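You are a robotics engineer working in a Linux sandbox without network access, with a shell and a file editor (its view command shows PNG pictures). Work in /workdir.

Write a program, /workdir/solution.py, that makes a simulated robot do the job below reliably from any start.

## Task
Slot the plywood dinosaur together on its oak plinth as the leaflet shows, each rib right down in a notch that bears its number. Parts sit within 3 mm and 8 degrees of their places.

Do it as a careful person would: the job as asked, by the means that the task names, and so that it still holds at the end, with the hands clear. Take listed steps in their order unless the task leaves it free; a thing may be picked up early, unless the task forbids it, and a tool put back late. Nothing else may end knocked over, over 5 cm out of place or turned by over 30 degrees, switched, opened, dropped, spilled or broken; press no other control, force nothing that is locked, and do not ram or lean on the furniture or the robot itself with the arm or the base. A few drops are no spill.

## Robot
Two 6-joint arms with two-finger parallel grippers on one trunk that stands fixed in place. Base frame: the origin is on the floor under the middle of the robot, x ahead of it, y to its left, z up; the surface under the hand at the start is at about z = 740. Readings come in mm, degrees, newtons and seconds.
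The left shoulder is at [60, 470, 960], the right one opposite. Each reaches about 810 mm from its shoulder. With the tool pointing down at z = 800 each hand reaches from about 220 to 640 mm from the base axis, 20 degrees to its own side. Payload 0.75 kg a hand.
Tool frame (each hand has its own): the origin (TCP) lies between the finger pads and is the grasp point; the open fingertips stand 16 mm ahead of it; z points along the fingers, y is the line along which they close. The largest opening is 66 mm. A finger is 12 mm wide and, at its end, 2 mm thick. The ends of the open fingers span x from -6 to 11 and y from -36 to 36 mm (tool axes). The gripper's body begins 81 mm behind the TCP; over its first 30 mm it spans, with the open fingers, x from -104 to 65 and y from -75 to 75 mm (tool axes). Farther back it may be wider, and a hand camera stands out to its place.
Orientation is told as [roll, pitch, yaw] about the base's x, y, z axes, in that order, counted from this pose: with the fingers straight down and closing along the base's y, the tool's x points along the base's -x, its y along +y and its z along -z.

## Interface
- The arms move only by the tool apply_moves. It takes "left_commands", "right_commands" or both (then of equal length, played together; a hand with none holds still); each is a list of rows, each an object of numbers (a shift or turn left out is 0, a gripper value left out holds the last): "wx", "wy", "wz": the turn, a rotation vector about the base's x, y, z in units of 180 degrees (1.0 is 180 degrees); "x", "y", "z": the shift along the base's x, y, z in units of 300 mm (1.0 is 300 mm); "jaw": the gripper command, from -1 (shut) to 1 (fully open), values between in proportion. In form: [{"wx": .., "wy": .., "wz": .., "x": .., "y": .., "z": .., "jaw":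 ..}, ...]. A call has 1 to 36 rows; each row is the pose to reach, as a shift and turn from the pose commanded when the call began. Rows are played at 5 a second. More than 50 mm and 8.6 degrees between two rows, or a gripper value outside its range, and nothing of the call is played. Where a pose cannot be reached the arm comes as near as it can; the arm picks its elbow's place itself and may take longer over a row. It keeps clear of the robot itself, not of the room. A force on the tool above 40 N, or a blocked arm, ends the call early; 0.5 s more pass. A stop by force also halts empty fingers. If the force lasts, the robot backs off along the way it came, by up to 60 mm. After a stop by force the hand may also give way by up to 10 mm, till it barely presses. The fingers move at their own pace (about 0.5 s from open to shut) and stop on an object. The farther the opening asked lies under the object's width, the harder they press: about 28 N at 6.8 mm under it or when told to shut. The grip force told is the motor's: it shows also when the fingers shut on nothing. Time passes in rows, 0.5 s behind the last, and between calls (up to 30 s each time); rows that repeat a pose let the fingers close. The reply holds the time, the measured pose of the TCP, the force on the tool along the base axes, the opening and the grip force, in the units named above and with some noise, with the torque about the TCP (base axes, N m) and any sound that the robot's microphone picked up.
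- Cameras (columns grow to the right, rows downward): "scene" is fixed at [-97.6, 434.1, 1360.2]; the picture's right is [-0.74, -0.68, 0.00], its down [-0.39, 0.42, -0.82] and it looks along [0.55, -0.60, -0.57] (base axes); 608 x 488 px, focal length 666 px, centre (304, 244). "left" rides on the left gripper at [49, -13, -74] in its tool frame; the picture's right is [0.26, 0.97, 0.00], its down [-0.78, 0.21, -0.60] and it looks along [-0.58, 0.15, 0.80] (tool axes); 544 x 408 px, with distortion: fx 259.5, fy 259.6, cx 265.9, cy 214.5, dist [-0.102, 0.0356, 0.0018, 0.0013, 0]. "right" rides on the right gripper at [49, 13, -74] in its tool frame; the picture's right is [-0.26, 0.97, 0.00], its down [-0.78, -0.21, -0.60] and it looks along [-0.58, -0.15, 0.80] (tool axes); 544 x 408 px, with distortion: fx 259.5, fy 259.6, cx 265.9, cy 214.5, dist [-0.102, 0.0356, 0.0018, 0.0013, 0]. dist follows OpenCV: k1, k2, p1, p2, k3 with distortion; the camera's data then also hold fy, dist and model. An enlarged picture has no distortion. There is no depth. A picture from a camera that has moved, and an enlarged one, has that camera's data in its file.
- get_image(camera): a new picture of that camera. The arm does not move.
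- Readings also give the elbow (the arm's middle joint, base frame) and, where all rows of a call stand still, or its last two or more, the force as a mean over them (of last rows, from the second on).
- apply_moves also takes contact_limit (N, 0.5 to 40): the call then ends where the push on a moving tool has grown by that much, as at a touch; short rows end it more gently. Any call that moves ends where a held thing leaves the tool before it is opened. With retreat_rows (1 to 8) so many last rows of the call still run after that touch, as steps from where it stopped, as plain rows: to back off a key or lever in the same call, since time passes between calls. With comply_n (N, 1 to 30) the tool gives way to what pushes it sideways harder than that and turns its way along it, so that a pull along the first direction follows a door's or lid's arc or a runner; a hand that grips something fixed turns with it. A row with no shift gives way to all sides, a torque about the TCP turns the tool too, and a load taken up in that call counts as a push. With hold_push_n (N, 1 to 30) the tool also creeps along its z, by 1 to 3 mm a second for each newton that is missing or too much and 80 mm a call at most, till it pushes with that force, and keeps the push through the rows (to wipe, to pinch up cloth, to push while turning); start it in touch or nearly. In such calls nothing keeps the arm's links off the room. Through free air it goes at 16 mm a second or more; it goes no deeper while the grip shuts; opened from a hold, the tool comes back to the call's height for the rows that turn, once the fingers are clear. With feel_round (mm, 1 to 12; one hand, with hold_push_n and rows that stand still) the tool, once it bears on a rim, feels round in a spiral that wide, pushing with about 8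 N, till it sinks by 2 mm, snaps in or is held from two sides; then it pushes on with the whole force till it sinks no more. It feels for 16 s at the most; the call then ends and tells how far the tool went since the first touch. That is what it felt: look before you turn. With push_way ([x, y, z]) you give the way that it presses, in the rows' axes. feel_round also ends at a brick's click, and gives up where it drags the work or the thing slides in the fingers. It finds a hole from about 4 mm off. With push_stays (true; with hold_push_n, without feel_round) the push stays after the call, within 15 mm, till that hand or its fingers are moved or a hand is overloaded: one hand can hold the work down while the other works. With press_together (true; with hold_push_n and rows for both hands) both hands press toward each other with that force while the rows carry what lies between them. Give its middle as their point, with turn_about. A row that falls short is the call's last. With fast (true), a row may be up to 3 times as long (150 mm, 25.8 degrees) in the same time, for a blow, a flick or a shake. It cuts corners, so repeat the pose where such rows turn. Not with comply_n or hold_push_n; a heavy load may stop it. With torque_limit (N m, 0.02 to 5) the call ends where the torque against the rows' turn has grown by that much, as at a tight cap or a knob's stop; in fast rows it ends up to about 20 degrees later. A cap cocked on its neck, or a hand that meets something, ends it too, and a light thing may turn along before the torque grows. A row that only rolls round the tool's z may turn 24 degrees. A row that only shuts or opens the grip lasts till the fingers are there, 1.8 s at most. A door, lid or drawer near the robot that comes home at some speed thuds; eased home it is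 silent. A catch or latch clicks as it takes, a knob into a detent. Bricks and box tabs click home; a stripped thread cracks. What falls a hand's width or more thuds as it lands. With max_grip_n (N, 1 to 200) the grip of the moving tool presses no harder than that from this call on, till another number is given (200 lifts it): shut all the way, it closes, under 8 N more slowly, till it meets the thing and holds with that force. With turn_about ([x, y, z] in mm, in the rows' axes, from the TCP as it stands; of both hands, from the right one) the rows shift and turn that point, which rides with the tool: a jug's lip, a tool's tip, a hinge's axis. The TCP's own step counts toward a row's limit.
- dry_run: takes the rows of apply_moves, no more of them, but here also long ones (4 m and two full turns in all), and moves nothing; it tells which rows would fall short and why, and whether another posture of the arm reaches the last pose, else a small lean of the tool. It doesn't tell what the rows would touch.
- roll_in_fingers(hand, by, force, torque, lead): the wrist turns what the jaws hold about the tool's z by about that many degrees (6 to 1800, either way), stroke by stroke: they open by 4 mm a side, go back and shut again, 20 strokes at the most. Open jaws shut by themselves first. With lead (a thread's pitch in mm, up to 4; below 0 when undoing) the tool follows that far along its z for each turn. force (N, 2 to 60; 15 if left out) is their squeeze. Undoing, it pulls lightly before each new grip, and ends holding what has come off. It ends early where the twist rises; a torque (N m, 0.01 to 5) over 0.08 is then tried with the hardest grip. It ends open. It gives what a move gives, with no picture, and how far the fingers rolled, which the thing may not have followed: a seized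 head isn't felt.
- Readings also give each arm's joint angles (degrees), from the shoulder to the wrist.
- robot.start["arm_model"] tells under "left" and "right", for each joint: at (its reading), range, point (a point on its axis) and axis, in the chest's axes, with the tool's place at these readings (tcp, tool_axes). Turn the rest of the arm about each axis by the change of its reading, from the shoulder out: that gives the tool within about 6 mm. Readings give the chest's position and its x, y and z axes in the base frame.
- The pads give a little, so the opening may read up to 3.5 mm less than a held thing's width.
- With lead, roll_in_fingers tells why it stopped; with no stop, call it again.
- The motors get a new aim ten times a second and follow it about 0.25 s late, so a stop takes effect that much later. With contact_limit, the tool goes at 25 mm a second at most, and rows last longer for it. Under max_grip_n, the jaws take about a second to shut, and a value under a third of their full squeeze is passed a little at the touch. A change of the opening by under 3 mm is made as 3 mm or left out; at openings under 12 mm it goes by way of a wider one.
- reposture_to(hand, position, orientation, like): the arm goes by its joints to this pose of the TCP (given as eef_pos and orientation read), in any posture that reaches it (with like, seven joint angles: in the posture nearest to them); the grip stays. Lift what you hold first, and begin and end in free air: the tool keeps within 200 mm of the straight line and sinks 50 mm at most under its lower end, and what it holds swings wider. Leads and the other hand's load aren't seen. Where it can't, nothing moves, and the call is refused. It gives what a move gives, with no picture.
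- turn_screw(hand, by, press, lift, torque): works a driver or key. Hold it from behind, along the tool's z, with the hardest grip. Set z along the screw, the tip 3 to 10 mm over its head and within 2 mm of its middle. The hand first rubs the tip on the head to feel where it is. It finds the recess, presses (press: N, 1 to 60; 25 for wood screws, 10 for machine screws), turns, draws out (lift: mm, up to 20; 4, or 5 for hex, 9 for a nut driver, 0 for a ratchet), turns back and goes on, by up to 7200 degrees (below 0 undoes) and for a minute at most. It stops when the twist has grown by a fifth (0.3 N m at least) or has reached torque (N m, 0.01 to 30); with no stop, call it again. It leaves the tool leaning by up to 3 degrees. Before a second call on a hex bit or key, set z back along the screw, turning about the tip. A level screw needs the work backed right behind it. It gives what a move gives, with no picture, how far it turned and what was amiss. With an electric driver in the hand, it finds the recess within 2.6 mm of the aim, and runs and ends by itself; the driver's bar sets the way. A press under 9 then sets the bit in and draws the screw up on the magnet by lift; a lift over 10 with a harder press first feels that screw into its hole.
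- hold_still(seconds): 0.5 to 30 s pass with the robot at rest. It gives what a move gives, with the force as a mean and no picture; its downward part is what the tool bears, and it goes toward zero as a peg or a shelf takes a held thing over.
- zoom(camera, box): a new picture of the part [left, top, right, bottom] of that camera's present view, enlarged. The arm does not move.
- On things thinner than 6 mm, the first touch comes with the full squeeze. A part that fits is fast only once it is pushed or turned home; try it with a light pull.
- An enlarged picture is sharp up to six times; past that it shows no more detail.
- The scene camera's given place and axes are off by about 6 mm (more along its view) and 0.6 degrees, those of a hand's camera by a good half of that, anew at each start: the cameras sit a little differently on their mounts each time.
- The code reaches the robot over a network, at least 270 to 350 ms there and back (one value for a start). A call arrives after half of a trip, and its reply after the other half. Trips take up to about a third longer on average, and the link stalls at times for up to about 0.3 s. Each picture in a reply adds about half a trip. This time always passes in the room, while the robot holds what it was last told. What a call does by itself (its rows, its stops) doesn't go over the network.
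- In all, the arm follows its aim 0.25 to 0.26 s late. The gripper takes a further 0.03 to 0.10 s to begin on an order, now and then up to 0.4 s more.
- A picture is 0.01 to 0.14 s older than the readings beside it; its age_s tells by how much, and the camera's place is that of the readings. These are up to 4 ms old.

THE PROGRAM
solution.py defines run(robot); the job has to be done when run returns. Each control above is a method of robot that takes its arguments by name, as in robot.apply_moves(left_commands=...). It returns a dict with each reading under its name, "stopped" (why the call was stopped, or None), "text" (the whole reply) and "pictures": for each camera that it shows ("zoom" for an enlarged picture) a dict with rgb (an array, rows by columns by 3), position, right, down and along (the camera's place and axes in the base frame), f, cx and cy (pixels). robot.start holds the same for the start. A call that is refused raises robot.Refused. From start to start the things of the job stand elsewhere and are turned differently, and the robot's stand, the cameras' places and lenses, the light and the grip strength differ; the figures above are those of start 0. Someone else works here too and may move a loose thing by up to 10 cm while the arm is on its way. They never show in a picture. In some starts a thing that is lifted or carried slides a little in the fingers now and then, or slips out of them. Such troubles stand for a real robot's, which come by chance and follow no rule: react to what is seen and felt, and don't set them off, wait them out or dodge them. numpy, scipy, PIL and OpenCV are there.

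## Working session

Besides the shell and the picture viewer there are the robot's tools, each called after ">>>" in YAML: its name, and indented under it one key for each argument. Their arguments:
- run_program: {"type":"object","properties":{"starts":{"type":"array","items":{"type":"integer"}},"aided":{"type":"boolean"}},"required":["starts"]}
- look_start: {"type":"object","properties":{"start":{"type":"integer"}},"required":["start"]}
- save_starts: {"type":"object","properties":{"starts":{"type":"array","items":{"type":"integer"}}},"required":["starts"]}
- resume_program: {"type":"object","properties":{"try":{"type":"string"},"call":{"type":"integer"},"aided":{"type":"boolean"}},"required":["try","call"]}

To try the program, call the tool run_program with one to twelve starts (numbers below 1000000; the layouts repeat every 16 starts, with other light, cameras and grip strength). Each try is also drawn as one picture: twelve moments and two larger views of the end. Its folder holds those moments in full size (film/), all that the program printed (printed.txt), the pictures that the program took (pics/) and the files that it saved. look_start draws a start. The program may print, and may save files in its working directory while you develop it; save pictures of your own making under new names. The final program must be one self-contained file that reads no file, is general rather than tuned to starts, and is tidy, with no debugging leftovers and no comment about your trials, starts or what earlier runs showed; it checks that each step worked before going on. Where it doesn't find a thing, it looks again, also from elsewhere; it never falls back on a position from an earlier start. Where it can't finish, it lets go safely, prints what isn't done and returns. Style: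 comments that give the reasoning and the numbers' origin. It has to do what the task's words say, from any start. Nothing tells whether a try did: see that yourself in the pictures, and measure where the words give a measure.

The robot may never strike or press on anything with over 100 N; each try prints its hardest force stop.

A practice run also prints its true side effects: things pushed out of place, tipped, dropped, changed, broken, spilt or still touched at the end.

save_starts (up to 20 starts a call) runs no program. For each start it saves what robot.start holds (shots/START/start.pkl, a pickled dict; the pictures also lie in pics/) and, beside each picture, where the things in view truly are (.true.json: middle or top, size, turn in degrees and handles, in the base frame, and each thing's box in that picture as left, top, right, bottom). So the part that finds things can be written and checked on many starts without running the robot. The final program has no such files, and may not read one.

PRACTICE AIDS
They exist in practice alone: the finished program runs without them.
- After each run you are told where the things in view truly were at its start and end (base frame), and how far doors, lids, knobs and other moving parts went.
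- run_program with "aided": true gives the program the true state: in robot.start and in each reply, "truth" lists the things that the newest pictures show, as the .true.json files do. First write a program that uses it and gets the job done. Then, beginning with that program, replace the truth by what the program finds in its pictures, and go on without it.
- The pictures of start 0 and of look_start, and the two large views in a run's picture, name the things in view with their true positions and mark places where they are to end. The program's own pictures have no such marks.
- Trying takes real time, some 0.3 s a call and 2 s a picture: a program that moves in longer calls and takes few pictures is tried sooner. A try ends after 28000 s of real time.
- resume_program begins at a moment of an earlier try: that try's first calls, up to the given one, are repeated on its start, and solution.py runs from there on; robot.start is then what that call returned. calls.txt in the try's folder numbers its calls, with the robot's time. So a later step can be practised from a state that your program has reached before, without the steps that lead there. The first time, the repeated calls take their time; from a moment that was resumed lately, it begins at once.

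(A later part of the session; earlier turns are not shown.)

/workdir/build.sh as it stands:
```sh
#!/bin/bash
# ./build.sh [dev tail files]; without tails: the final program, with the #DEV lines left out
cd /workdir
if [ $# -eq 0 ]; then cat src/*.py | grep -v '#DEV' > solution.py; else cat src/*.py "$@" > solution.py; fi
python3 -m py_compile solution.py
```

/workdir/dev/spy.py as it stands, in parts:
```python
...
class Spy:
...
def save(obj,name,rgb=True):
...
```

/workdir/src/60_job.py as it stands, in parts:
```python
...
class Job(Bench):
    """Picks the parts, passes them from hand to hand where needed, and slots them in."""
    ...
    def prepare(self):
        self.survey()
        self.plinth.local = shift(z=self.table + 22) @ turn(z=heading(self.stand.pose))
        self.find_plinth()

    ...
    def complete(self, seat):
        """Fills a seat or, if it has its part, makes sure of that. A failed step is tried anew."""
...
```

>>> run_program:
  starts: [128,129,130,131,132,133,134,135,136,137,138,141]

```text
start 128: the program ran to its end; ended at 1485 s after 712 calls; force stops 0; side effects: none; picture: runs/043_start128/film.png
truly, at the start (base frame, mm): oak plinth middle [410.0, -139.0, 751.0], turned 90.0 degrees; leg frame middle [535.0, 155.0, 796.0], turned 0.0 degrees; leg frame middle [535.0, -495.0, 796.0], turned 0.0 degrees; dinosaur backbone middle [515.0, -179.0, 785.0], turned -90.0 degrees; size one rib middle [325.0, 155.0, 778.0], turned 0.0 degrees; size two rib middle [295.0, -495.0, 783.0], turned 0.0 degrees; size three rib middle [415.0, 155.0, 787.0], turned 0.0 degrees; size four rib middle [385.0, -495.0, 792.0], turned 0.0 degrees; size five rib middle [385.0, 155.0, 796.0], turned 0.0 degrees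; size six rib middle [505.0, -495.0, 801.0], turned 0.0 degrees; size seven rib middle [475.0, 155.0, 805.0], turned 0.0 degrees; size seven rib middle [445.0, -495.0, 805.0], turned 0.0 degrees; size six rib middle [505.0, 155.0, 801.0], turned 0.0 degrees; size five rib middle [475.0, -495.0, 796.0], turned 0.0 degrees; size four rib middle [445.0, 155.0, 792.0], turned 0.0 degrees; size three rib middle [415.0, -495.0, 787.0], turned 0.0 degrees
truly, at the end (base frame, mm): oak plinth middle [410.0, -139.0, 751.0], turned 90.0 degrees; leg frame middle [410.0, -73.0, 800.0], turned 90.0 degrees; leg frame middle [410.0, -205.0, 800.0], turned 90.0 degrees; dinosaur backbone middle [410.0, -149.0, 843.0], turned -90.0 degrees; size one rib middle [410.0, 4.0, 840.0], turned 90.0 degrees; size two rib middle [410.0, -261.0, 844.0], turned -90.0 degrees; size three rib middle [410.0, -40.0, 849.0], turned 90.0 degrees; size four rib middle [410.0, -217.0, 856.0], turned -90.0 degrees; size five rib middle [410.0, -85.0, 862.0], turned -90.0 degrees; size six rib middle [410.0, -173.0, 867.0], turned -90.0 degrees; size seven rib middle [410.0, -129.0, 869.0], turned -90.0 degrees; size seven rib middle [410.0, -151.0, 869.0], turned -90.0 degrees; size six rib middle [410.0, -106.0, 867.0], turned -90.0 degrees; size five rib middle [410.0, -195.0, 862.0], turned -90.0 degrees; size four rib middle [410.0, -63.0, 856.0], turned -90.0 degrees; size three rib middle [411.0, -239.0, 849.0], turned 90.0 degrees
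The dinosaur is complete.

start 129: the program ran to its end; ended at 1542 s after 742 calls; force stops 0; side effects: none; picture: runs/043_start129/film.png
truly, at the start (base frame, mm): oak plinth middle [404.0, -183.0, 751.0], turned -88.0 degrees; leg frame middle [535.0, 105.0, 796.0], turned 0.0 degrees; leg frame middle [535.0, -545.0, 796.0], turned 0.0 degrees; dinosaur backbone middle [515.0, -229.0, 785.0], turned -90.0 degrees; size one rib middle [325.0, 105.0, 778.0], turned 0.0 degrees; size two rib middle [295.0, -545.0, 783.0], turned 0.0 degrees; size three rib middle [415.0, 105.0, 787.0], turned 0.0 degrees; size four rib middle [385.0, -545.0, 792.0], turned 0.0 degrees; size five rib middle [385.0, 105.0, 796.0], turned 0.0 degrees; size six rib middle [505.0, -545.0, 801.0], turned 0.0 degrees; size seven rib middle [475.0, 105.0, 805.0], turned 0.0 degrees; size seven rib middle [445.0, -545.0, 805.0], turned 0.0 degrees; size six rib middle [505.0, 105.0, 801.0], turned 0.0 degrees; size five rib middle [475.0, -545.0, 796.0], turned 0.0 degrees; size four rib middle [445.0, 105.0, 792.0], turned 0.0 degrees; size three rib middle [415.0, -545.0, 787.0], turned 0.0 degrees
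truly, at the end (base frame, mm): oak plinth middle [404.0, -183.0, 751.0], turned -88.0 degrees; leg frame middle [402.0, -118.0, 800.0], turned 92.0 degrees; leg frame middle [407.0, -249.0, 800.0], turned -88.0 degrees; dinosaur backbone middle [404.0, -193.0, 843.0], turned -88.0 degrees; size one rib middle [398.0, -41.0, 840.0], turned -88.0 degrees; size two rib middle [408.0, -305.0, 844.0], turned -88.0 degrees; size three rib middle [400.0, -85.0, 849.0], turned -88.0 degrees; size four rib middle [407.0, -261.0, 856.0], turned -88.0 degrees; size five rib middle [402.0, -129.0, 862.0], turned -88.0 degrees; size six rib middle [405.0, -217.0, 867.0], turned -88.0 degrees; size seven rib middle [403.0, -173.0, 869.0], turned -88.0 degrees; size seven rib middle [404.0, -195.0, 869.0], turned -88.0 degrees; size six rib middle [403.0, -151.0, 867.0], turned -88.0 degrees; size five rib middle [406.0, -239.0, 862.0], turned -88.0 degrees; size four rib middle [401.0, -107.0, 856.0], turned -88.0 degrees; size three rib middle [407.0, -283.0, 849.0], turned 92.0 degrees
The dinosaur is complete.

start 130: the program ran to its end; ended at 1426 s after 714 calls; force stops 0; side effects: none; picture: runs/043_start130/film.png
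truly, at the start (base frame, mm): oak plinth middle [381.0, -328.0, 751.0], turned 108.0 degrees; leg frame middle [585.0, 5.0, 796.0], turned 0.0 degrees; leg frame middle [585.0, -645.0, 796.0], turned 0.0 degrees; dinosaur backbone middle [565.0, -329.0, 785.0], turned -90.0 degrees; size one rib middle [375.0, 5.0, 778.0], turned 0.0 degrees; size two rib middle [345.0, -645.0, 783.0], turned 0.0 degrees; size three rib middle [465.0, 5.0, 787.0], turned 0.0 degrees; size four rib middle [435.0, -645.0, 792.0], turned 0.0 degrees; size five rib middle [435.0, 5.0, 796.0], turned 0.0 degrees; size six rib middle [555.0, -645.0, 801.0], turned 0.0 degrees; size seven rib middle [525.0, 5.0, 805.0], turned 0.0 degrees; size seven rib middle [495.0, -645.0, 805.0], turned 0.0 degrees; size six rib middle [555.0, 5.0, 801.0], turned 0.0 degrees; size five rib middle [525.0, -645.0, 796.0], turned 0.0 degrees; size four rib middle [495.0, 5.0, 792.0], turned 0.0 degrees; size three rib middle [465.0, -645.0, 787.0], turned 0.0 degrees
truly, at the end (base frame, mm): oak plinth middle [381.0, -328.0, 751.0], turned 108.0 degrees; leg frame middle [361.0, -265.0, 800.0], turned 108.0 degrees; leg frame middle [402.0, -391.0, 800.0], turned 108.0 degrees; dinosaur backbone middle [384.0, -337.0, 843.0], turned -72.0 degrees; size one rib middle [337.0, -192.0, 840.0], turned -72.0 degrees; size two rib middle [419.0, -443.0, 844.0], turned -72.0 degrees; size three rib middle [351.0, -234.0, 849.0], turned -71.0 degrees; size four rib middle [405.0, -401.0, 856.0], turned -72.0 degrees; size five rib middle [364.0, -275.0, 862.0], turned -72.0 degrees; size six rib middle [391.0, -359.0, 867.0], turned -72.0 degrees; size seven rib middle [385.0, -338.0, 869.0], turned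 -72.0 degrees; size seven rib middle [378.0, -317.0, 869.0], turned -72.0 degrees; size six rib middle [371.0, -296.0, 867.0], turned -72.0 degrees; size five rib middle [398.0, -380.0, 862.0], turned -72.0 degrees; size four rib middle [357.0, -255.0, 856.0], turned -72.0 degrees; size three rib middle [412.0, -422.0, 849.0], turned -72.0 degrees
The dinosaur is complete.

start 131: the program ran to its end; ended at 1481 s after 714 calls; force stops 0; side effects: none; picture: runs/043_start131/film.png
truly, at the start (base frame, mm): oak plinth middle [353.0, -146.0, 751.0], turned 71.0 degrees; leg frame middle [535.0, 155.0, 796.0], turned 0.0 degrees; leg frame middle [535.0, -495.0, 796.0], turned 0.0 degrees; dinosaur backbone middle [515.0, -179.0, 785.0], turned -90.0 degrees; size one rib middle [325.0, 155.0, 778.0], turned 0.0 degrees; size two rib middle [295.0, -495.0, 783.0], turned 0.0 degrees; size three rib middle [415.0, 155.0, 787.0], turned 0.0 degrees; size four rib middle [385.0, -495.0, 792.0], turned 0.0 degrees; size five rib middle [385.0, 155.0, 796.0], turned 0.0 degrees; size six rib middle [505.0, -495.0, 801.0], turned 0.0 degrees; size seven rib middle [475.0, 155.0, 805.0], turned 0.0 degrees; size seven rib middle [445.0, -495.0, 805.0], turned 0.0 degrees; size six rib middle [505.0, 155.0, 801.0], turned 0.0 degrees; size five rib middle [475.0, -495.0, 796.0], turned 0.0 degrees; size four rib middle [445.0, 155.0, 792.0], turned 0.0 degrees; size three rib middle [415.0, -495.0, 787.0], turned 0.0 degrees
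truly, at the end (base frame, mm): oak plinth middle [353.0, -146.0, 751.0], turned 71.0 degrees; leg frame middle [374.0, -84.0, 800.0], turned 71.0 degrees; leg frame middle [332.0, -209.0, 800.0], turned -109.0 degrees; dinosaur backbone middle [350.0, -155.0, 843.0], turned -108.0 degrees; size one rib middle [398.0, -11.0, 840.0], turned 72.0 degrees; size two rib middle [315.0, -261.0, 844.0], turned -108.0 degrees; size three rib middle [384.0, -52.0, 849.0], turned -108.0 degrees; size four rib middle [329.0, -219.0, 856.0], turned -108.0 degrees; size five rib middle [370.0, -94.0, 862.0], turned -108.0 degrees; size six rib middle [343.0, -177.0, 867.0], turned -108.0 degrees; size seven rib middle [357.0, -136.0, 869.0], turned -109.0 degrees; size seven rib middle [350.0, -157.0, 869.0], turned -108.0 degrees; size six rib middle [364.0, -115.0, 867.0], turned -108.0 degrees; size five rib middle [336.0, -198.0, 862.0], turned -108.0 degrees; size four rib middle [378.0, -73.0, 856.0], turned 71.0 degrees; size three rib middle [321.0, -240.0, 849.0], turned -108.0 degrees
rib 1: the rib 1 is not where it was
The dinosaur is complete.

start 132: the program ran to its end; ended at 1493 s after 730 calls; force stops 0; side effects: none; picture: runs/043_start132/film.png
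truly, at the start (base frame, mm): oak plinth middle [398.0, -185.0, 751.0], turned 80.0 degrees; leg frame middle [535.0, 55.0, 796.0], turned 0.0 degrees; leg frame middle [535.0, -595.0, 796.0], turned 0.0 degrees; dinosaur backbone middle [515.0, -279.0, 785.0], turned -90.0 degrees; size one rib middle [325.0, 55.0, 778.0], turned 0.0 degrees; size two rib middle [295.0, -595.0, 783.0], turned 0.0 degrees; size three rib middle [415.0, 55.0, 787.0], turned 0.0 degrees; size four rib middle [385.0, -595.0, 792.0], turned 0.0 degrees; size five rib middle [385.0, 55.0, 796.0], turned 0.0 degrees; size six rib middle [505.0, -595.0, 801.0], turned 0.0 degrees; size seven rib middle [475.0, 55.0, 805.0], turned 0.0 degrees; size seven rib middle [445.0, -595.0, 805.0], turned 0.0 degrees; size six rib middle [505.0, 55.0, 801.0], turned 0.0 degrees; size five rib middle [475.0, -595.0, 796.0], turned 0.0 degrees; size four rib middle [445.0, 55.0, 792.0], turned 0.0 degrees; size three rib middle [415.0, -595.0, 787.0], turned 0.0 degrees
truly, at the end (base frame, mm): oak plinth middle [398.0, -185.0, 751.0], turned 80.0 degrees; leg frame middle [410.0, -120.0, 800.0], turned 80.0 degrees; leg frame middle [386.0, -250.0, 800.0], turned -100.0 degrees; dinosaur backbone middle [396.0, -195.0, 843.0], turned -101.0 degrees; size one rib middle [425.0, -45.0, 840.0], turned -101.0 degrees; size two rib middle [376.0, -304.0, 844.0], turned -101.0 degrees; size three rib middle [417.0, -88.0, 849.0], turned -101.0 degrees; size four rib middle [384.0, -261.0, 856.0], turned -101.0 degrees; size five rib middle [408.0, -131.0, 862.0], turned -101.0 degrees; size six rib middle [392.0, -218.0, 867.0], turned -101.0 degrees; size seven rib middle [400.0, -175.0, 869.0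], turned -101.0 degrees; size seven rib middle [396.0, -196.0, 869.0], turned -101.0 degrees; size six rib middle [404.0, -153.0, 867.0], turned -101.0 degrees; size five rib middle [388.0, -239.0, 862.0], turned -101.0 degrees; size four rib middle [412.0, -110.0, 856.0], turned -101.0 degrees; size three rib middle [380.0, -283.0, 849.0], turned -101.0 degrees
The dinosaur is complete.

start 133: the program ran to its end; ended at 1498 s after 736 calls; force stops 0; side effects: none; picture: runs/043_start133/film.png
truly, at the start (base frame, mm): oak plinth middle [378.0, -140.0, 751.0], turned -109.0 degrees; leg frame middle [535.0, 205.0, 796.0], turned 0.0 degrees; leg frame middle [535.0, -445.0, 796.0], turned 0.0 degrees; dinosaur backbone middle [515.0, -129.0, 785.0], turned -90.0 degrees; size one rib middle [325.0, 205.0, 778.0], turned 0.0 degrees; size two rib middle [295.0, -445.0, 783.0], turned 0.0 degrees; size three rib middle [415.0, 205.0, 787.0], turned 0.0 degrees; size four rib middle [385.0, -445.0, 792.0], turned 0.0 degrees; size five rib middle [385.0, 205.0, 796.0], turned 0.0 degrees; size six rib middle [505.0, -445.0, 801.0], turned 0.0 degrees; size seven rib middle [475.0, 205.0, 805.0], turned 0.0 degrees; size seven rib middle [445.0, -445.0, 805.0], turned 0.0 degrees; size six rib middle [505.0, 205.0, 801.0], turned 0.0 degrees; size five rib middle [475.0, -445.0, 796.0], turned 0.0 degrees; size four rib middle [445.0, 205.0, 792.0], turned 0.0 degrees; size three rib middle [415.0, -445.0, 787.0], turned 0.0 degrees
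truly, at the end (base frame, mm): oak plinth middle [378.0, -140.0, 751.0], turned -109.0 degrees; leg frame middle [399.0, -77.0, 800.0], turned 71.0 degrees; leg frame middle [356.0, -202.0, 800.0], turned -109.0 degrees; dinosaur backbone middle [374.0, -149.0, 843.0], turned -109.0 degrees; size one rib middle [423.0, -4.0, 840.0], turned 71.0 degrees; size two rib middle [338.0, -255.0, 844.0], turned 72.0 degrees; size three rib middle [409.0, -46.0, 849.0], turned -109.0 degrees; size four rib middle [352.0, -213.0, 856.0], turned 71.0 degrees; size five rib middle [395.0, -88.0, 862.0], turned -110.0 degrees; size six rib middle [367.0, -171.0, 867.0], turned 72.0 degrees; size seven rib middle [374.0, -150.0, 869.0], turned -109.0 degrees; size seven rib middle [381.0, -129.0, 869.0], turned 71.0 degrees; size six rib middle [388.0, -109.0, 867.0], turned -109.0 degrees; size five rib middle [360.0, -192.0, 862.0], turned 71.0 degrees; size four rib middle [402.0, -67.0, 856.0], turned -110.0 degrees; size three rib middle [345.0, -233.0, 849.0], turned 72.0 degrees
leg frame: the fingers do not get round the leg frame
The dinosaur is complete.

start 134: the program ran to its end; ended at 1603 s after 774 calls; force stops 0; side effects: none; picture: runs/043_start134/film.png
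truly, at the start (base frame, mm): oak plinth middle [371.0, -173.0, 751.0], turned 101.0 degrees; leg frame middle [535.0, 155.0, 796.0], turned 0.0 degrees; leg frame middle [535.0, -495.0, 796.0], turned 0.0 degrees; dinosaur backbone middle [515.0, -179.0, 785.0], turned -90.0 degrees; size one rib middle [325.0, 155.0, 778.0], turned 0.0 degrees; size two rib middle [295.0, -495.0, 783.0], turned 0.0 degrees; size three rib middle [415.0, 155.0, 787.0], turned 0.0 degrees; size four rib middle [385.0, -495.0, 792.0], turned 0.0 degrees; size five rib middle [385.0, 155.0, 796.0], turned 0.0 degrees; size six rib middle [505.0, -495.0, 801.0], turned 0.0 degrees; size seven rib middle [475.0, 155.0, 805.0], turned 0.0 degrees; size seven rib middle [445.0, -495.0, 805.0], turned 0.0 degrees; size six rib middle [505.0, 155.0, 801.0], turned 0.0 degrees; size five rib middle [475.0, -495.0, 796.0], turned 0.0 degrees; size four rib middle [445.0, 155.0, 792.0], turned 0.0 degrees; size three rib middle [415.0, -495.0, 787.0], turned 0.0 degrees
truly, at the end (base frame, mm): oak plinth middle [371.0, -173.0, 751.0], turned 101.0 degrees; leg frame middle [357.0, -108.0, 800.0], turned 101.0 degrees; leg frame middle [383.0, -237.0, 800.0], turned -79.0 degrees; dinosaur backbone middle [372.0, -182.0, 843.0], turned -79.0 degrees; size one rib middle [342.0, -33.0, 840.0], turned -79.0 degrees; size two rib middle [394.0, -291.0, 844.0], turned 102.0 degrees; size three rib middle [351.0, -76.0, 849.0], turned -78.0 degrees; size four rib middle [386.0, -248.0, 856.0], turned 102.0 degrees; size five rib middle [359.0, -119.0, 862.0], turned -78.0 degrees; size six rib middle [377.0, -205.0, 867.0], turned 102.0 degrees; size seven rib middle [368.0, -162.0, 869.0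], turned -78.0 degrees; size seven rib middle [373.0, -184.0, 869.0], turned 102.0 degrees; size six rib middle [364.0, -140.0, 867.0], turned -78.0 degrees; size five rib middle [381.0, -227.0, 862.0], turned 102.0 degrees; size four rib middle [355.0, -97.0, 856.0], turned -78.0 degrees; size three rib middle [390.0, -270.0, 849.0], turned -77.0 degrees
The dinosaur is complete.

start 135: the program ran to its end; ended at 407 s after 169 calls; force stops 0; side effects: none; picture: runs/043_start135/film.png
truly, at the start (base frame, mm): oak plinth middle [359.0, -318.0, 751.0], turned -108.0 degrees; leg frame middle [585.0, 5.0, 796.0], turned 0.0 degrees; leg frame middle [585.0, -645.0, 796.0], turned 0.0 degrees; dinosaur backbone middle [565.0, -329.0, 785.0], turned -90.0 degrees; size one rib middle [375.0, 5.0, 778.0], turned 0.0 degrees; size two rib middle [345.0, -645.0, 783.0], turned 0.0 degrees; size three rib middle [465.0, 5.0, 787.0], turned 0.0 degrees; size four rib middle [435.0, -645.0, 792.0], turned 0.0 degrees; size five rib middle [435.0, 5.0, 796.0], turned 0.0 degrees; size six rib middle [555.0, -645.0, 801.0], turned 0.0 degrees; size seven rib middle [525.0, 5.0, 805.0], turned 0.0 degrees; size seven rib middle [495.0, -645.0, 805.0], turned 0.0 degrees; size six rib middle [555.0, 5.0, 801.0], turned 0.0 degrees; size five rib middle [525.0, -645.0, 796.0], turned 0.0 degrees; size four rib middle [495.0, 5.0, 792.0], turned 0.0 degrees; size three rib middle [465.0, -645.0, 787.0], turned 0.0 degrees
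truly, at the end (base frame, mm): oak plinth middle [359.0, -318.0, 751.0], turned -108.0 degrees; leg frame middle [380.0, -255.0, 800.0], turned 72.0 degrees; leg frame middle [338.0, -380.0, 800.0], turned -108.0 degrees; dinosaur backbone middle [356.0, -327.0, 843.0], turned -108.0 degrees; size one rib middle [375.0, 5.0, 778.0], turned 0.0 degrees; size two rib middle [345.0, -645.0, 783.0], turned 0.0 degrees; size three rib middle [465.0, 5.0, 787.0], turned 0.0 degrees; size four rib middle [435.0, -645.0, 792.0], turned 0.0 degrees; size five rib middle [435.0, 5.0, 796.0], turned 0.0 degrees; size six rib middle [555.0, -645.0, 801.0], turned 0.0 degrees; size seven rib middle [525.0, 5.0, 805.0], turned 0.0 degrees; size seven rib middle [495.0, -645.0, 805.0], turned 0.0 degrees; size six rib middle [555.0, 5.0, 801.0], turned 0.0 degrees; size five rib middle [525.0, -645.0, 796.0], turned 0.0 degrees; size four rib middle [495.0, 5.0, 792.0], turned 0.0 degrees; size three rib middle [465.0, -645.0, 787.0], turned 0.0 degrees
rib 1: the rib 1 is not where it was
rib 1: there is no way to take the rib 1 to its seat
rib 1: there is no way to take the rib 1 to its seat
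rib 1: there is no way to take the rib 1 to its seat
rib 1: there is no way to take the rib 1 to its seat
rib 1: there is no way to take the rib 1 to its seat
rib 1: there is no way to take the rib 1 to its seat
rib 1: there is no way to take the rib 1 to its seat
The dinosaur is not complete: there is no way to take the rib 1 to its seat.
Not in place: rib 1, rib 2, rib 3, rib 4, rib 5, rib 6, rib 7, rib 1, rib 2, rib 3, rib 4, rib 5, rib 6, rib 7, spike, spike

start 136: the program ran to its end; ended at 1492 s after 776 calls; force stops 0; side effects: none; picture: runs/043_start136/film.png
truly, at the start (base frame, mm): oak plinth middle [429.0, -284.0, 751.0], turned -71.0 degrees; leg frame middle [635.0, 55.0, 796.0], turned 0.0 degrees; leg frame middle [635.0, -595.0, 796.0], turned 0.0 degrees; dinosaur backbone middle [615.0, -279.0, 785.0], turned -90.0 degrees; size one rib middle [425.0, 55.0, 778.0], turned 0.0 degrees; size two rib middle [395.0, -595.0, 783.0], turned 0.0 degrees; size three rib middle [515.0, 55.0, 787.0], turned 0.0 degrees; size four rib middle [485.0, -595.0, 792.0], turned 0.0 degrees; size five rib middle [485.0, 55.0, 796.0], turned 0.0 degrees; size six rib middle [605.0, -595.0, 801.0], turned 0.0 degrees; size seven rib middle [575.0, 55.0, 805.0], turned 0.0 degrees; size seven rib middle [545.0, -595.0, 805.0], turned 0.0 degrees; size six rib middle [605.0, 55.0, 801.0], turned 0.0 degrees; size five rib middle [575.0, -595.0, 796.0], turned 0.0 degrees; size four rib middle [545.0, 55.0, 792.0], turned 0.0 degrees; size three rib middle [515.0, -595.0, 787.0], turned 0.0 degrees
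truly, at the end (base frame, mm): oak plinth middle [429.0, -284.0, 751.0], turned -71.0 degrees; leg frame middle [408.0, -222.0, 800.0], turned 109.0 degrees; leg frame middle [450.0, -347.0, 800.0], turned 109.0 degrees; dinosaur backbone middle [432.0, -293.0, 843.0], turned -71.0 degrees; size one rib middle [384.0, -149.0, 840.0], turned -71.0 degrees; size two rib middle [467.0, -399.0, 844.0], turned 109.0 degrees; size three rib middle [397.0, -191.0, 849.0], turned -71.0 degrees; size four rib middle [454.0, -358.0, 856.0], turned 109.0 degrees; size five rib middle [412.0, -232.0, 862.0], turned -71.0 degrees; size six rib middle [439.0, -316.0, 867.0], turned 109.0 degrees; size seven rib middle [432.0, -295.0, 869.0], turned -71.0 degrees; size seven rib middle [425.0, -274.0, 869.0], turned 109.0 degrees; size six rib middle [418.0, -253.0, 867.0], turned -71.0 degrees; size five rib middle [446.0, -337.0, 862.0], turned 109.0 degrees; size four rib middle [405.0, -212.0, 856.0], turned -71.0 degrees; size three rib middle [460.0, -379.0, 849.0], turned 109.0 degrees
The dinosaur is complete.

start 137: the program ran to its end; ended at 1500 s after 770 calls; force stops 0; side effects: none; picture: runs/043_start137/film.png
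truly, at the start (base frame, mm): oak plinth middle [464.0, -330.0, 751.0], turned 76.0 degrees; leg frame middle [635.0, 55.0, 796.0], turned 0.0 degrees; leg frame middle [635.0, -595.0, 796.0], turned 0.0 degrees; dinosaur backbone middle [615.0, -279.0, 785.0], turned -90.0 degrees; size one rib middle [425.0, 55.0, 778.0], turned 0.0 degrees; size two rib middle [395.0, -595.0, 783.0], turned 0.0 degrees; size three rib middle [515.0, 55.0, 787.0], turned 0.0 degrees; size four rib middle [485.0, -595.0, 792.0], turned 0.0 degrees; size five rib middle [485.0, 55.0, 796.0], turned 0.0 degrees; size six rib middle [605.0, -595.0, 801.0], turned 0.0 degrees; size seven rib middle [575.0, 55.0, 805.0], turned 0.0 degrees; size seven rib middle [545.0, -595.0, 805.0], turned 0.0 degrees; size six rib middle [605.0, 55.0, 801.0], turned 0.0 degrees; size five rib middle [575.0, -595.0, 796.0], turned 0.0 degrees; size four rib middle [545.0, 55.0, 792.0], turned 0.0 degrees; size three rib middle [515.0, -595.0, 787.0], turned 0.0 degrees
truly, at the end (base frame, mm): oak plinth middle [464.0, -330.0, 751.0], turned 76.0 degrees; leg frame middle [480.0, -267.0, 800.0], turned 76.0 degrees; leg frame middle [448.0, -395.0, 800.0], turned 76.0 degrees; dinosaur backbone middle [461.0, -340.0, 843.0], turned -104.0 degrees; size one rib middle [499.0, -192.0, 840.0], turned -105.0 degrees; size two rib middle [434.0, -448.0, 844.0], turned -104.0 degrees; size three rib middle [488.0, -235.0, 849.0], turned -105.0 degrees; size four rib middle [444.0, -405.0, 856.0], turned -105.0 degrees; size five rib middle [450.0, -384.0, 862.0], turned -105.0 degrees; size six rib middle [472.0, -299.0, 867.0], turned 75.0 degrees; size seven rib middle [461.0, -342.0, 869.0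], turned -105.0 degrees; size seven rib middle [467.0, -320.0, 869.0], turned -105.0 degrees; size six rib middle [455.0, -363.0, 867.0], turned -105.0 degrees; size five rib middle [477.0, -277.0, 862.0], turned -105.0 degrees; size four rib middle [483.0, -256.0, 856.0], turned -105.0 degrees; size three rib middle [439.0, -427.0, 849.0], turned -104.0 degrees
The dinosaur is complete.

start 138: the program ran to its end; ended at 1511 s after 745 calls; force stops 0; side effects: none; picture: runs/043_start138/film.png
truly, at the start (base frame, mm): oak plinth middle [395.0, -280.0, 751.0], turned -71.0 degrees; leg frame middle [585.0, 5.0, 796.0], turned 0.0 degrees; leg frame middle [585.0, -645.0, 796.0], turned 0.0 degrees; dinosaur backbone middle [565.0, -329.0, 785.0], turned -90.0 degrees; size one rib middle [375.0, 5.0, 778.0], turned 0.0 degrees; size two rib middle [345.0, -645.0, 783.0], turned 0.0 degrees; size three rib middle [465.0, 5.0, 787.0], turned 0.0 degrees; size four rib middle [435.0, -645.0, 792.0], turned 0.0 degrees; size five rib middle [435.0, 5.0, 796.0], turned 0.0 degrees; size six rib middle [555.0, -645.0, 801.0], turned 0.0 degrees; size seven rib middle [525.0, 5.0, 805.0], turned 0.0 degrees; size seven rib middle [495.0, -645.0, 805.0], turned 0.0 degrees; size six rib middle [555.0, 5.0, 801.0], turned 0.0 degrees; size five rib middle [525.0, -645.0, 796.0], turned 0.0 degrees; size four rib middle [495.0, 5.0, 792.0], turned 0.0 degrees; size three rib middle [465.0, -645.0, 787.0], turned 0.0 degrees
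truly, at the end (base frame, mm): oak plinth middle [395.0, -280.0, 751.0], turned -71.0 degrees; leg frame middle [374.0, -217.0, 800.0], turned 109.0 degrees; leg frame middle [416.0, -342.0, 800.0], turned -72.0 degrees; dinosaur backbone middle [398.0, -289.0, 843.0], turned -72.0 degrees; size one rib middle [350.0, -144.0, 840.0], turned -71.0 degrees; size two rib middle [433.0, -395.0, 844.0], turned 109.0 degrees; size three rib middle [364.0, -186.0, 849.0], turned -72.0 degrees; size four rib middle [419.0, -353.0, 856.0], turned 109.0 degrees; size five rib middle [378.0, -228.0, 862.0], turned -71.0 degrees; size six rib middle [406.0, -311.0, 867.0], turned 108.0 degrees; size seven rib middle [392.0, -269.0, 869.0], turned -72.0 degrees; size seven rib middle [399.0, -290.0, 869.0], turned 109.0 degrees; size six rib middle [385.0, -248.0, 867.0], turned -71.0 degrees; size five rib middle [413.0, -332.0, 862.0], turned 109.0 degrees; size four rib middle [371.0, -207.0, 856.0], turned -71.0 degrees; size three rib middle [427.0, -374.0, 849.0], turned 109.0 degrees
The dinosaur is complete.

start 141: the program ran to its end; ended at 1472 s after 739 calls; force stops 0; side effects: none; picture: runs/043_start141/film.png
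truly, at the start (base frame, mm): oak plinth middle [428.0, -310.0, 751.0], turned -99.0 degrees; leg frame middle [635.0, 55.0, 796.0], turned 0.0 degrees; leg frame middle [635.0, -595.0, 796.0], turned 0.0 degrees; dinosaur backbone middle [615.0, -279.0, 785.0], turned -90.0 degrees; size one rib middle [425.0, 55.0, 778.0], turned 0.0 degrees; size two rib middle [395.0, -595.0, 783.0], turned 0.0 degrees; size three rib middle [515.0, 55.0, 787.0], turned 0.0 degrees; size four rib middle [485.0, -595.0, 792.0], turned 0.0 degrees; size five rib middle [485.0, 55.0, 796.0], turned 0.0 degrees; size six rib middle [605.0, -595.0, 801.0], turned 0.0 degrees; size seven rib middle [575.0, 55.0, 805.0], turned 0.0 degrees; size seven rib middle [545.0, -595.0, 805.0], turned 0.0 degrees; size six rib middle [605.0, 55.0, 801.0], turned 0.0 degrees; size five rib middle [575.0, -595.0, 796.0], turned 0.0 degrees; size four rib middle [545.0, 55.0, 792.0], turned 0.0 degrees; size three rib middle [515.0, -595.0, 787.0], turned 0.0 degrees
truly, at the end (base frame, mm): oak plinth middle [428.0, -310.0, 751.0], turned -99.0 degrees; leg frame middle [437.0, -244.0, 800.0], turned 81.0 degrees; leg frame middle [417.0, -375.0, 800.0], turned 81.0 degrees; dinosaur backbone middle [426.0, -319.0, 843.0], turned -99.0 degrees; size one rib middle [449.0, -168.0, 840.0], turned -99.0 degrees; size two rib middle [409.0, -429.0, 844.0], turned -98.0 degrees; size three rib middle [442.0, -212.0, 849.0], turned 81.0 degrees; size four rib middle [415.0, -386.0, 856.0], turned -98.0 degrees; size five rib middle [436.0, -255.0, 862.0], turned -98.0 degrees; size six rib middle [432.0, -277.0, 867.0], turned 82.0 degrees; size seven rib middle [426.0, -320.0, 869.0], turned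 -98.0 degrees; size seven rib middle [429.0, -299.0, 869.0], turned -99.0 degrees; size six rib middle [422.0, -342.0, 867.0], turned -98.0 degrees; size five rib middle [419.0, -364.0, 862.0], turned -98.0 degrees; size four rib middle [439.0, -233.0, 856.0], turned -98.0 degrees; size three rib middle [412.0, -407.0, 849.0], turned -98.0 degrees
rib 3: the rib 3 is not where it was
The dinosaur is complete.
```

View /workdir/runs/043_start141/film.png

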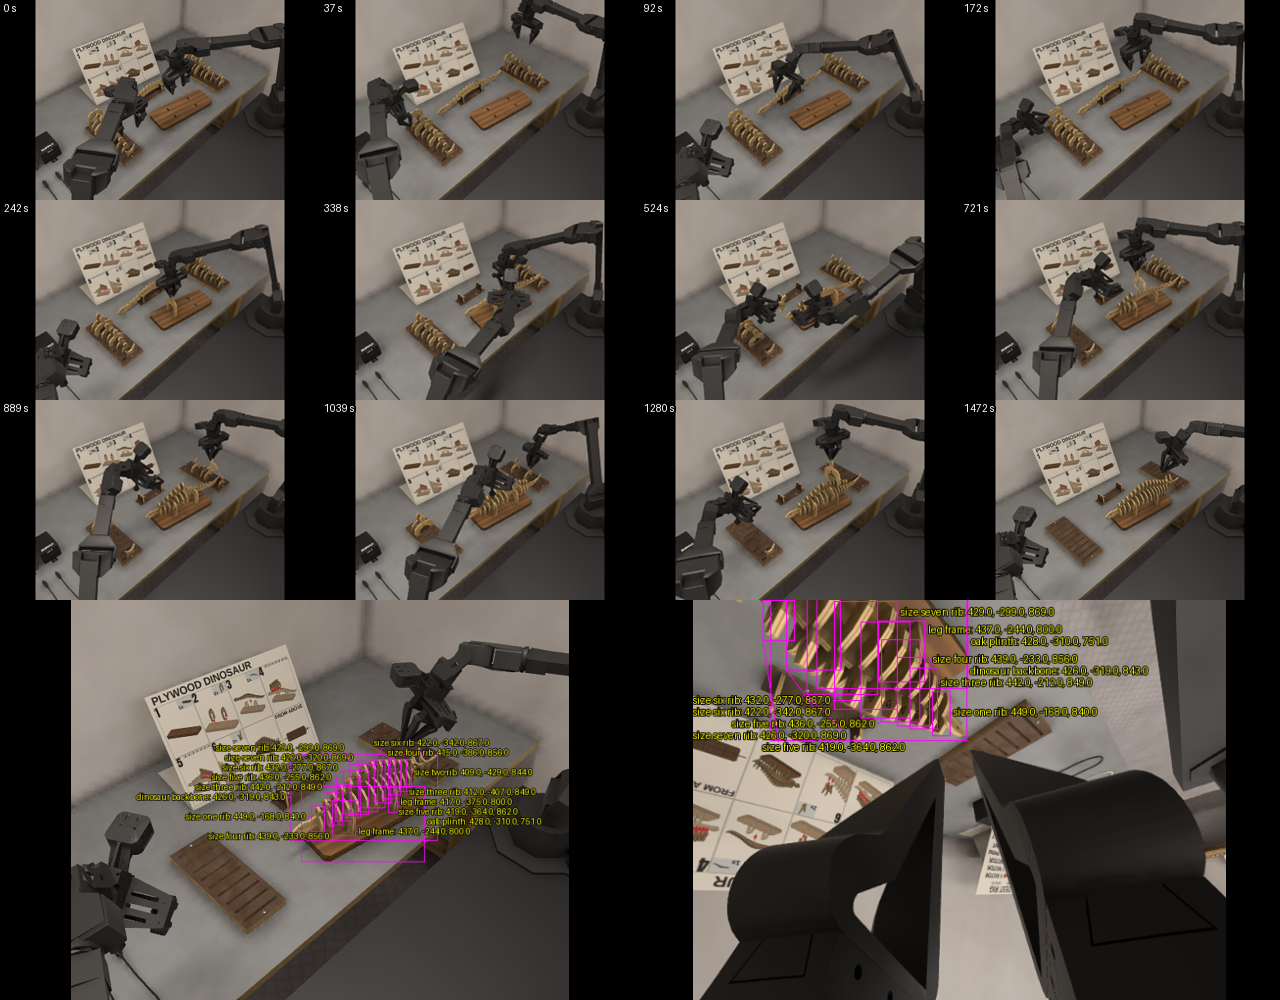

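```bash
cd /workdir; cp solution.py tidy_043.py; ls runs/043_start135 runs/043_start135/film; tail -22 runs/043_start135/calls.txt | cut -c1-200; ls runs/043_start135/pics | tail -8; cat mont.py
```

```text
runs/043_start135:
calls.txt
film
film.png
pics
printed.txt
solution.py

runs/043_start135/film:
00_0s.png
01_19s.png
02_44s.png
03_66s.png
04_88s.png
05_138s.png
06_176s.png
07_209s.png
08_246s.png
09_289s.png
10_361s.png
11_407s.png
148 340.1 s zoom
149 350.6 s apply_moves
150 351.7 s apply_moves
151 352.1 s zoom
152 353.8 s apply_moves
153 356.0 s apply_moves
154 360.8 s apply_moves
155 364.5 s apply_moves
156 368.2 s apply_moves
157 370.4 s apply_moves
158 374.2 s apply_moves
159 376.5 s apply_moves
160 380.3 s apply_moves
161 382.6 s apply_moves
162 386.3 s apply_moves
163 388.6 s apply_moves
164 392.4 s apply_moves
165 394.7 s apply_moves
166 398.5 s apply_moves
167 400.8 s apply_moves
168 404.4 s apply_moves
169 406.7 s apply_moves
164_zoom.json
164_zoom.png
167_zoom.json
167_zoom.png
180_zoom.json
180_zoom.png
183_zoom.json
183_zoom.png
import sys
from PIL import Image, ImageDraw
def mont(files,out,cols=2,scale=1.0,label=True):
    ims=[Image.open(f).convert('RGB') for f in files]
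    if scale!=1: ims=[i.resize((int(i.width*scale),int(i.height*scale)),Image.LANCZOS) for i in ims]
    w=max(i.width for i in ims);h=max(i.height for i in ims)
    rows=(len(ims)+cols-1)//cols
    m=Image.new('RGB',(w*cols,h*rows))
    for k,(i,f) in enumerate(zip(ims,files)):
        if label: ImageDraw.Draw(i).text((3,3),f.split('/')[-1],fill=(255,255,0))
        m.paste(i,((k%cols)*w,(k//cols)*h))
    m.save(out)
if __name__=='__main__':
    mont(sys.argv[4:],sys.argv[1],int(sys.argv[2]),float(sys.argv[3]))
```

```bash
cd /workdir; python3 mont.py /tmp/m.png 2 1 runs/043_start135/pics/183_zoom.png runs/043_start135/film/10_361s.png; python3 -c "
from PIL import Image; print(Image.open('/tmp/m.png').size)"; cat dev/off.py; cat dev/an17.py
```

```text
(1280, 410)
# offline loader
import glob
exec(''.join(open(f).read() for f in sorted(glob.glob('/workdir/src/*.py'))))
exec(open('/workdir/dev/spy.py').read())
def rect(view,pose,x0,x1,z0,z1,k=8,y=0):
    X,Z=np.meshgrid(np.arange(x0,x1,1/k)+.5/k,np.arange(z1,z0,-1/k)-.5/k)
    P=place(inverse(view.camera.pose)@pose,np.dstack([X,np.full_like(X,y),Z]))
    return np.uint8(np.clip(cv2.remap(view.rgb,np.float32(view.pixels(P)),None,cv2.INTER_CUBIC),0,255))
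def grid(im,x0,x1,z0,z1,k,step=10):
    im=im.copy(); o=im.copy()
    for x in range(int(np.ceil(x0/step))*step,int(x1),step):
        cv2.line(o,(int((x-x0)*k),0),(int((x-x0)*k),im.shape[0]),(0,255,255),1); cv2.putText(im,str(x),(int((x-x0)*k)+1,12),0,.4,(255,255,0),1)
    for z in range(int(np.ceil(z0/step))*step,int(z1),step):
        cv2.line(o,(0,int((z1-z)*k)),(im.shape[1],int((z1-z)*k)),(0,255,255),1); cv2.putText(im,str(z),(1,int((z1-z)*k)-2),0,.4,(255,255,0),1)
    return cv2.addWeighted(im,.75,o,.25,0)
def poly(im,pts,x0,z1,k,c=(255,0,0)):
    p=np.int32(np.c_[(np.array(pts)[:,0]-x0)*k-.5,(z1-np.array(pts)[:,1])*k-.5]*16); cv2.polylines(im,[p],True,c,1,cv2.LINE_AA,4); return im
def plot(x,y,w=270,h=260,lines=True,title=''):
    x=np.array(x,float);y=np.array(y,float); im=np.full((h,w,3),255,np.uint8)
    P=np.int32(np.c_[(x-x.min())/(np.ptp(x)+1e-9)*(w-20)+10,h-20-(y-y.min())/(np.ptp(y)+1e-9)*(h-45)])
    if lines: cv2.polylines(im,[P],False,(200,120,0),1,cv2.LINE_AA)
    for p in P: cv2.circle(im,tuple(map(int,p)),2,(0,0,200),-1)
    cv2.putText(im,'%s y %.2f..%.2f'%(title,y.min(),y.max()),(2,12),0,.42,(0,0,0)); cv2.putText(im,'x %.2f..%.2f'%(x.min(),x.max()),(2,h-4),0,.42,(0,0,0)); cv2.rectangle(im,(0,0),(w-1,h-1),(0,0,0))
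    return im
exec(open('/workdir/dev/off.py').read())
import sys
ims=[]
for f in sys.argv[1:]:
    views,scene,bodies,free,search=load(f); _fit(views,scene,bodies,free,search)
    ims.append(cv2.resize(overlay(views[0],scene,bodies,2),(640,480),interpolation=cv2.INTER_AREA))
cv2.imwrite('/tmp/o.jpg',np.hstack(ims)[...,::-1])
```

View /tmp/m.png

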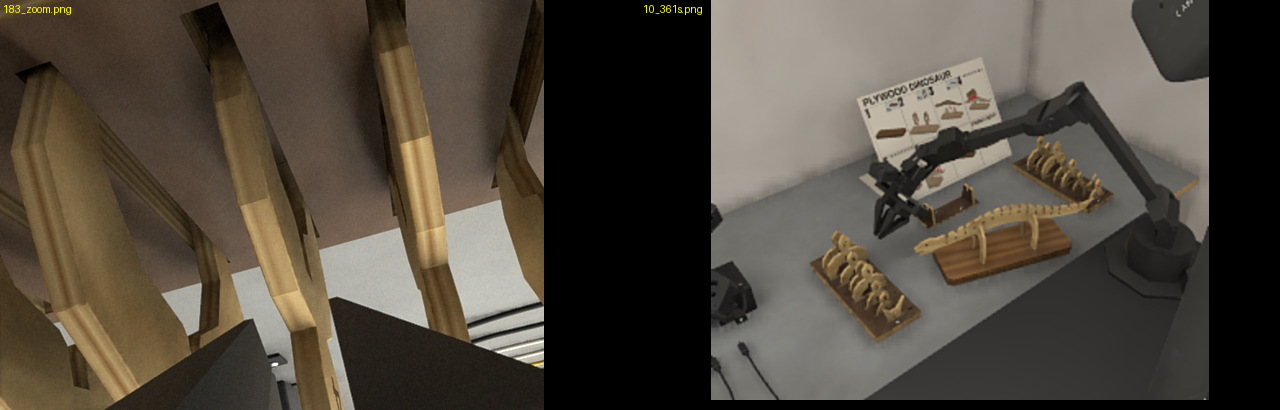

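```bash
cd /workdir; cat > dev/t16.py <<'E'
def run(robot):
    global SPY,REC
    SPY=robot=Spy(robot); REC=True
    out=_sys.stdout; _sys.stdout=open('log.txt','w',buffering=1)
    b=Job(robot)
    try:
        b.prepare(); b.shots=[]; b.sightings=[]
        for k,seat in enumerate(b.seats[:4]):
            print('=== seat',k,seat.name); b.complete(seat); save(b,'s%d.pkl'%(k+1)); print('saved',k+1,'at',robot.n,'t',robot.t)
    except Exception as e: _tb.print_exc(file=_sys.stdout)
    _sys.stdout=out
E
./build.sh dev/spy.py dev/t16.py
```

```text
(no output)
```

>>> run_program:
  starts: [135,131]
  aided: true

```text
start 135: the program ran to its end; ended at 414 s after 173 calls; force stops 0; side effects: none; picture: runs/044_start135/film.png
truly, at the start (base frame, mm): oak plinth middle [359.0, -318.0, 751.0], turned -108.0 degrees; leg frame middle [585.0, 5.0, 796.0], turned 0.0 degrees; leg frame middle [585.0, -645.0, 796.0], turned 0.0 degrees; dinosaur backbone middle [565.0, -329.0, 785.0], turned -90.0 degrees; size one rib middle [375.0, 5.0, 778.0], turned 0.0 degrees; size two rib middle [345.0, -645.0, 783.0], turned 0.0 degrees; size three rib middle [465.0, 5.0, 787.0], turned 0.0 degrees; size four rib middle [435.0, -645.0, 792.0], turned 0.0 degrees; size five rib middle [435.0, 5.0, 796.0], turned 0.0 degrees; size six rib middle [555.0, -645.0, 801.0], turned 0.0 degrees; size seven rib middle [525.0, 5.0, 805.0], turned 0.0 degrees; size seven rib middle [495.0, -645.0, 805.0], turned 0.0 degrees; size six rib middle [555.0, 5.0, 801.0], turned 0.0 degrees; size five rib middle [525.0, -645.0, 796.0], turned 0.0 degrees; size four rib middle [495.0, 5.0, 792.0], turned 0.0 degrees; size three rib middle [465.0, -645.0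, 787.0], turned 0.0 degrees
truly, at the end (base frame, mm): oak plinth middle [359.0, -318.0, 751.0], turned -108.0 degrees; leg frame middle [380.0, -255.0, 800.0], turned 72.0 degrees; leg frame middle [338.0, -380.0, 800.0], turned -108.0 degrees; dinosaur backbone middle [356.0, -327.0, 843.0], turned -108.0 degrees; size one rib middle [375.0, 5.0, 778.0], turned 0.0 degrees; size two rib middle [345.0, -645.0, 783.0], turned 0.0 degrees; size three rib middle [465.0, 5.0, 787.0], turned 0.0 degrees; size four rib middle [435.0, -645.0, 792.0], turned 0.0 degrees; size five rib middle [435.0, 5.0, 796.0], turned 0.0 degrees; size seven rib middle [525.0, 5.0, 805.0], turned 0.0 degrees; size seven rib middle [495.0, -645.0, 805.0], turned 0.0 degrees; size six rib middle [555.0, 5.0, 801.0], turned 0.0 degrees; size five rib middle [525.0, -645.0, 796.0], turned 0.0 degrees; size four rib middle [495.0, 5.0, 792.0], turned 0.0 degrees; size three rib middle [465.0, -645.0, 787.0], turned 0.0 degrees; size two rib middle [405.0, 5.0, 783.0], turned 0.0 degrees

start 131: the program ran to its end; ended at 390 s after 173 calls; force stops 0; side effects: none; picture: runs/044_start131/film.png
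truly, at the start (base frame, mm): oak plinth middle [353.0, -146.0, 751.0], turned 71.0 degrees; leg frame middle [535.0, 155.0, 796.0], turned 0.0 degrees; leg frame middle [535.0, -495.0, 796.0], turned 0.0 degrees; dinosaur backbone middle [515.0, -179.0, 785.0], turned -90.0 degrees; size one rib middle [325.0, 155.0, 778.0], turned 0.0 degrees; size two rib middle [295.0, -495.0, 783.0], turned 0.0 degrees; size three rib middle [415.0, 155.0, 787.0], turned 0.0 degrees; size four rib middle [385.0, -495.0, 792.0], turned 0.0 degrees; size five rib middle [385.0, 155.0, 796.0], turned 0.0 degrees; size six rib middle [505.0, -495.0, 801.0], turned 0.0 degrees; size seven rib middle [475.0, 155.0, 805.0], turned 0.0 degrees; size seven rib middle [445.0, -495.0, 805.0], turned 0.0 degrees; size six rib middle [505.0, 155.0, 801.0], turned 0.0 degrees; size five rib middle [475.0, -495.0, 796.0], turned 0.0 degrees; size four rib middle [445.0, 155.0, 792.0], turned 0.0 degrees; size three rib middle [415.0, -495.0, 787.0], turned 0.0 degrees
truly, at the end (base frame, mm): oak plinth middle [353.0, -146.0, 751.0], turned 71.0 degrees; leg frame middle [374.0, -84.0, 800.0], turned 71.0 degrees; leg frame middle [332.0, -209.0, 800.0], turned -109.0 degrees; dinosaur backbone middle [350.0, -155.0, 843.0], turned -109.0 degrees; size one rib middle [399.0, -11.0, 840.0], turned -109.0 degrees; size two rib middle [295.0, -495.0, 783.0], turned 0.0 degrees; size three rib middle [415.0, 155.0, 787.0], turned 0.0 degrees; size four rib middle [385.0, -495.0, 792.0], turned 0.0 degrees; size five rib middle [385.0, 155.0, 796.0], turned 0.0 degrees; size six rib middle [505.0, -495.0, 801.0], turned 0.0 degrees; size seven rib middle [475.0, 155.0, 805.0], turned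 0.0 degrees; size seven rib middle [445.0, -495.0, 805.0], turned 0.0 degrees; size six rib middle [505.0, 155.0, 801.0], turned 0.0 degrees; size five rib middle [475.0, -495.0, 796.0], turned 0.0 degrees; size four rib middle [445.0, 155.0, 792.0], turned 0.0 degrees; size three rib middle [415.0, -495.0, 787.0], turned 0.0 degrees
```

```bash
cd /workdir; for r in runs/044*; do echo $r; grep -A8 '=== seat 3' $r/log.txt | cut -c1-200; done
```

```text
runs/044_start131
=== seat 3 rib 1
 pick left 0 [316. 156. 745.]
  fit81@142 take S | rib 1 d=[ 0.3 -0.3  0. ] [ 0.2  0.  -0.1] sup 0.47/43
 0.8 take miss 22 [-0.2  0.1 -0.3] take miss 22 [0.5 0.5 0.4]
  [0.3 0.3 5.2]  [ 0.4  0.1 10.4]  [ 0.5  0.4 14.6]  [ 0.6 -0.4 20.1]
  fit82@154 check_model | plinth d=[-0.7  0.   0.7] [-0.   0.  -0.1] sup 0.95/529
  weakest 0.91
  fit83@157 inspect S | rib 1 d=[ 1.4  0.1 -0.6] [0.  0.1 0. ] sup 0.86/74
  fit84@157 inspect | rib 1 d=[-0.2 -0.2  0.9] [-0.1  0.   0.2] |  d=[-0.6  0.  -0.6] [ 0. -0. -0.] sup 0.89/150 0.87/148
runs/044_start135
=== seat 3 rib 1
 pick right 6 [491.  10. 748.]
  fit88@157 take S | rib 1 d=[-0.7 -2.   0.3] [0.8 0.  0.1] sup 0.25/67
rib 1: the rib 1 is not where it was
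   !! trouble at 157
rib 1: there is no way to take the rib 1 to its seat
   !! trouble at 161
rib 1: there is no way to take the rib 1 to its seat
   !! trouble at 163
```

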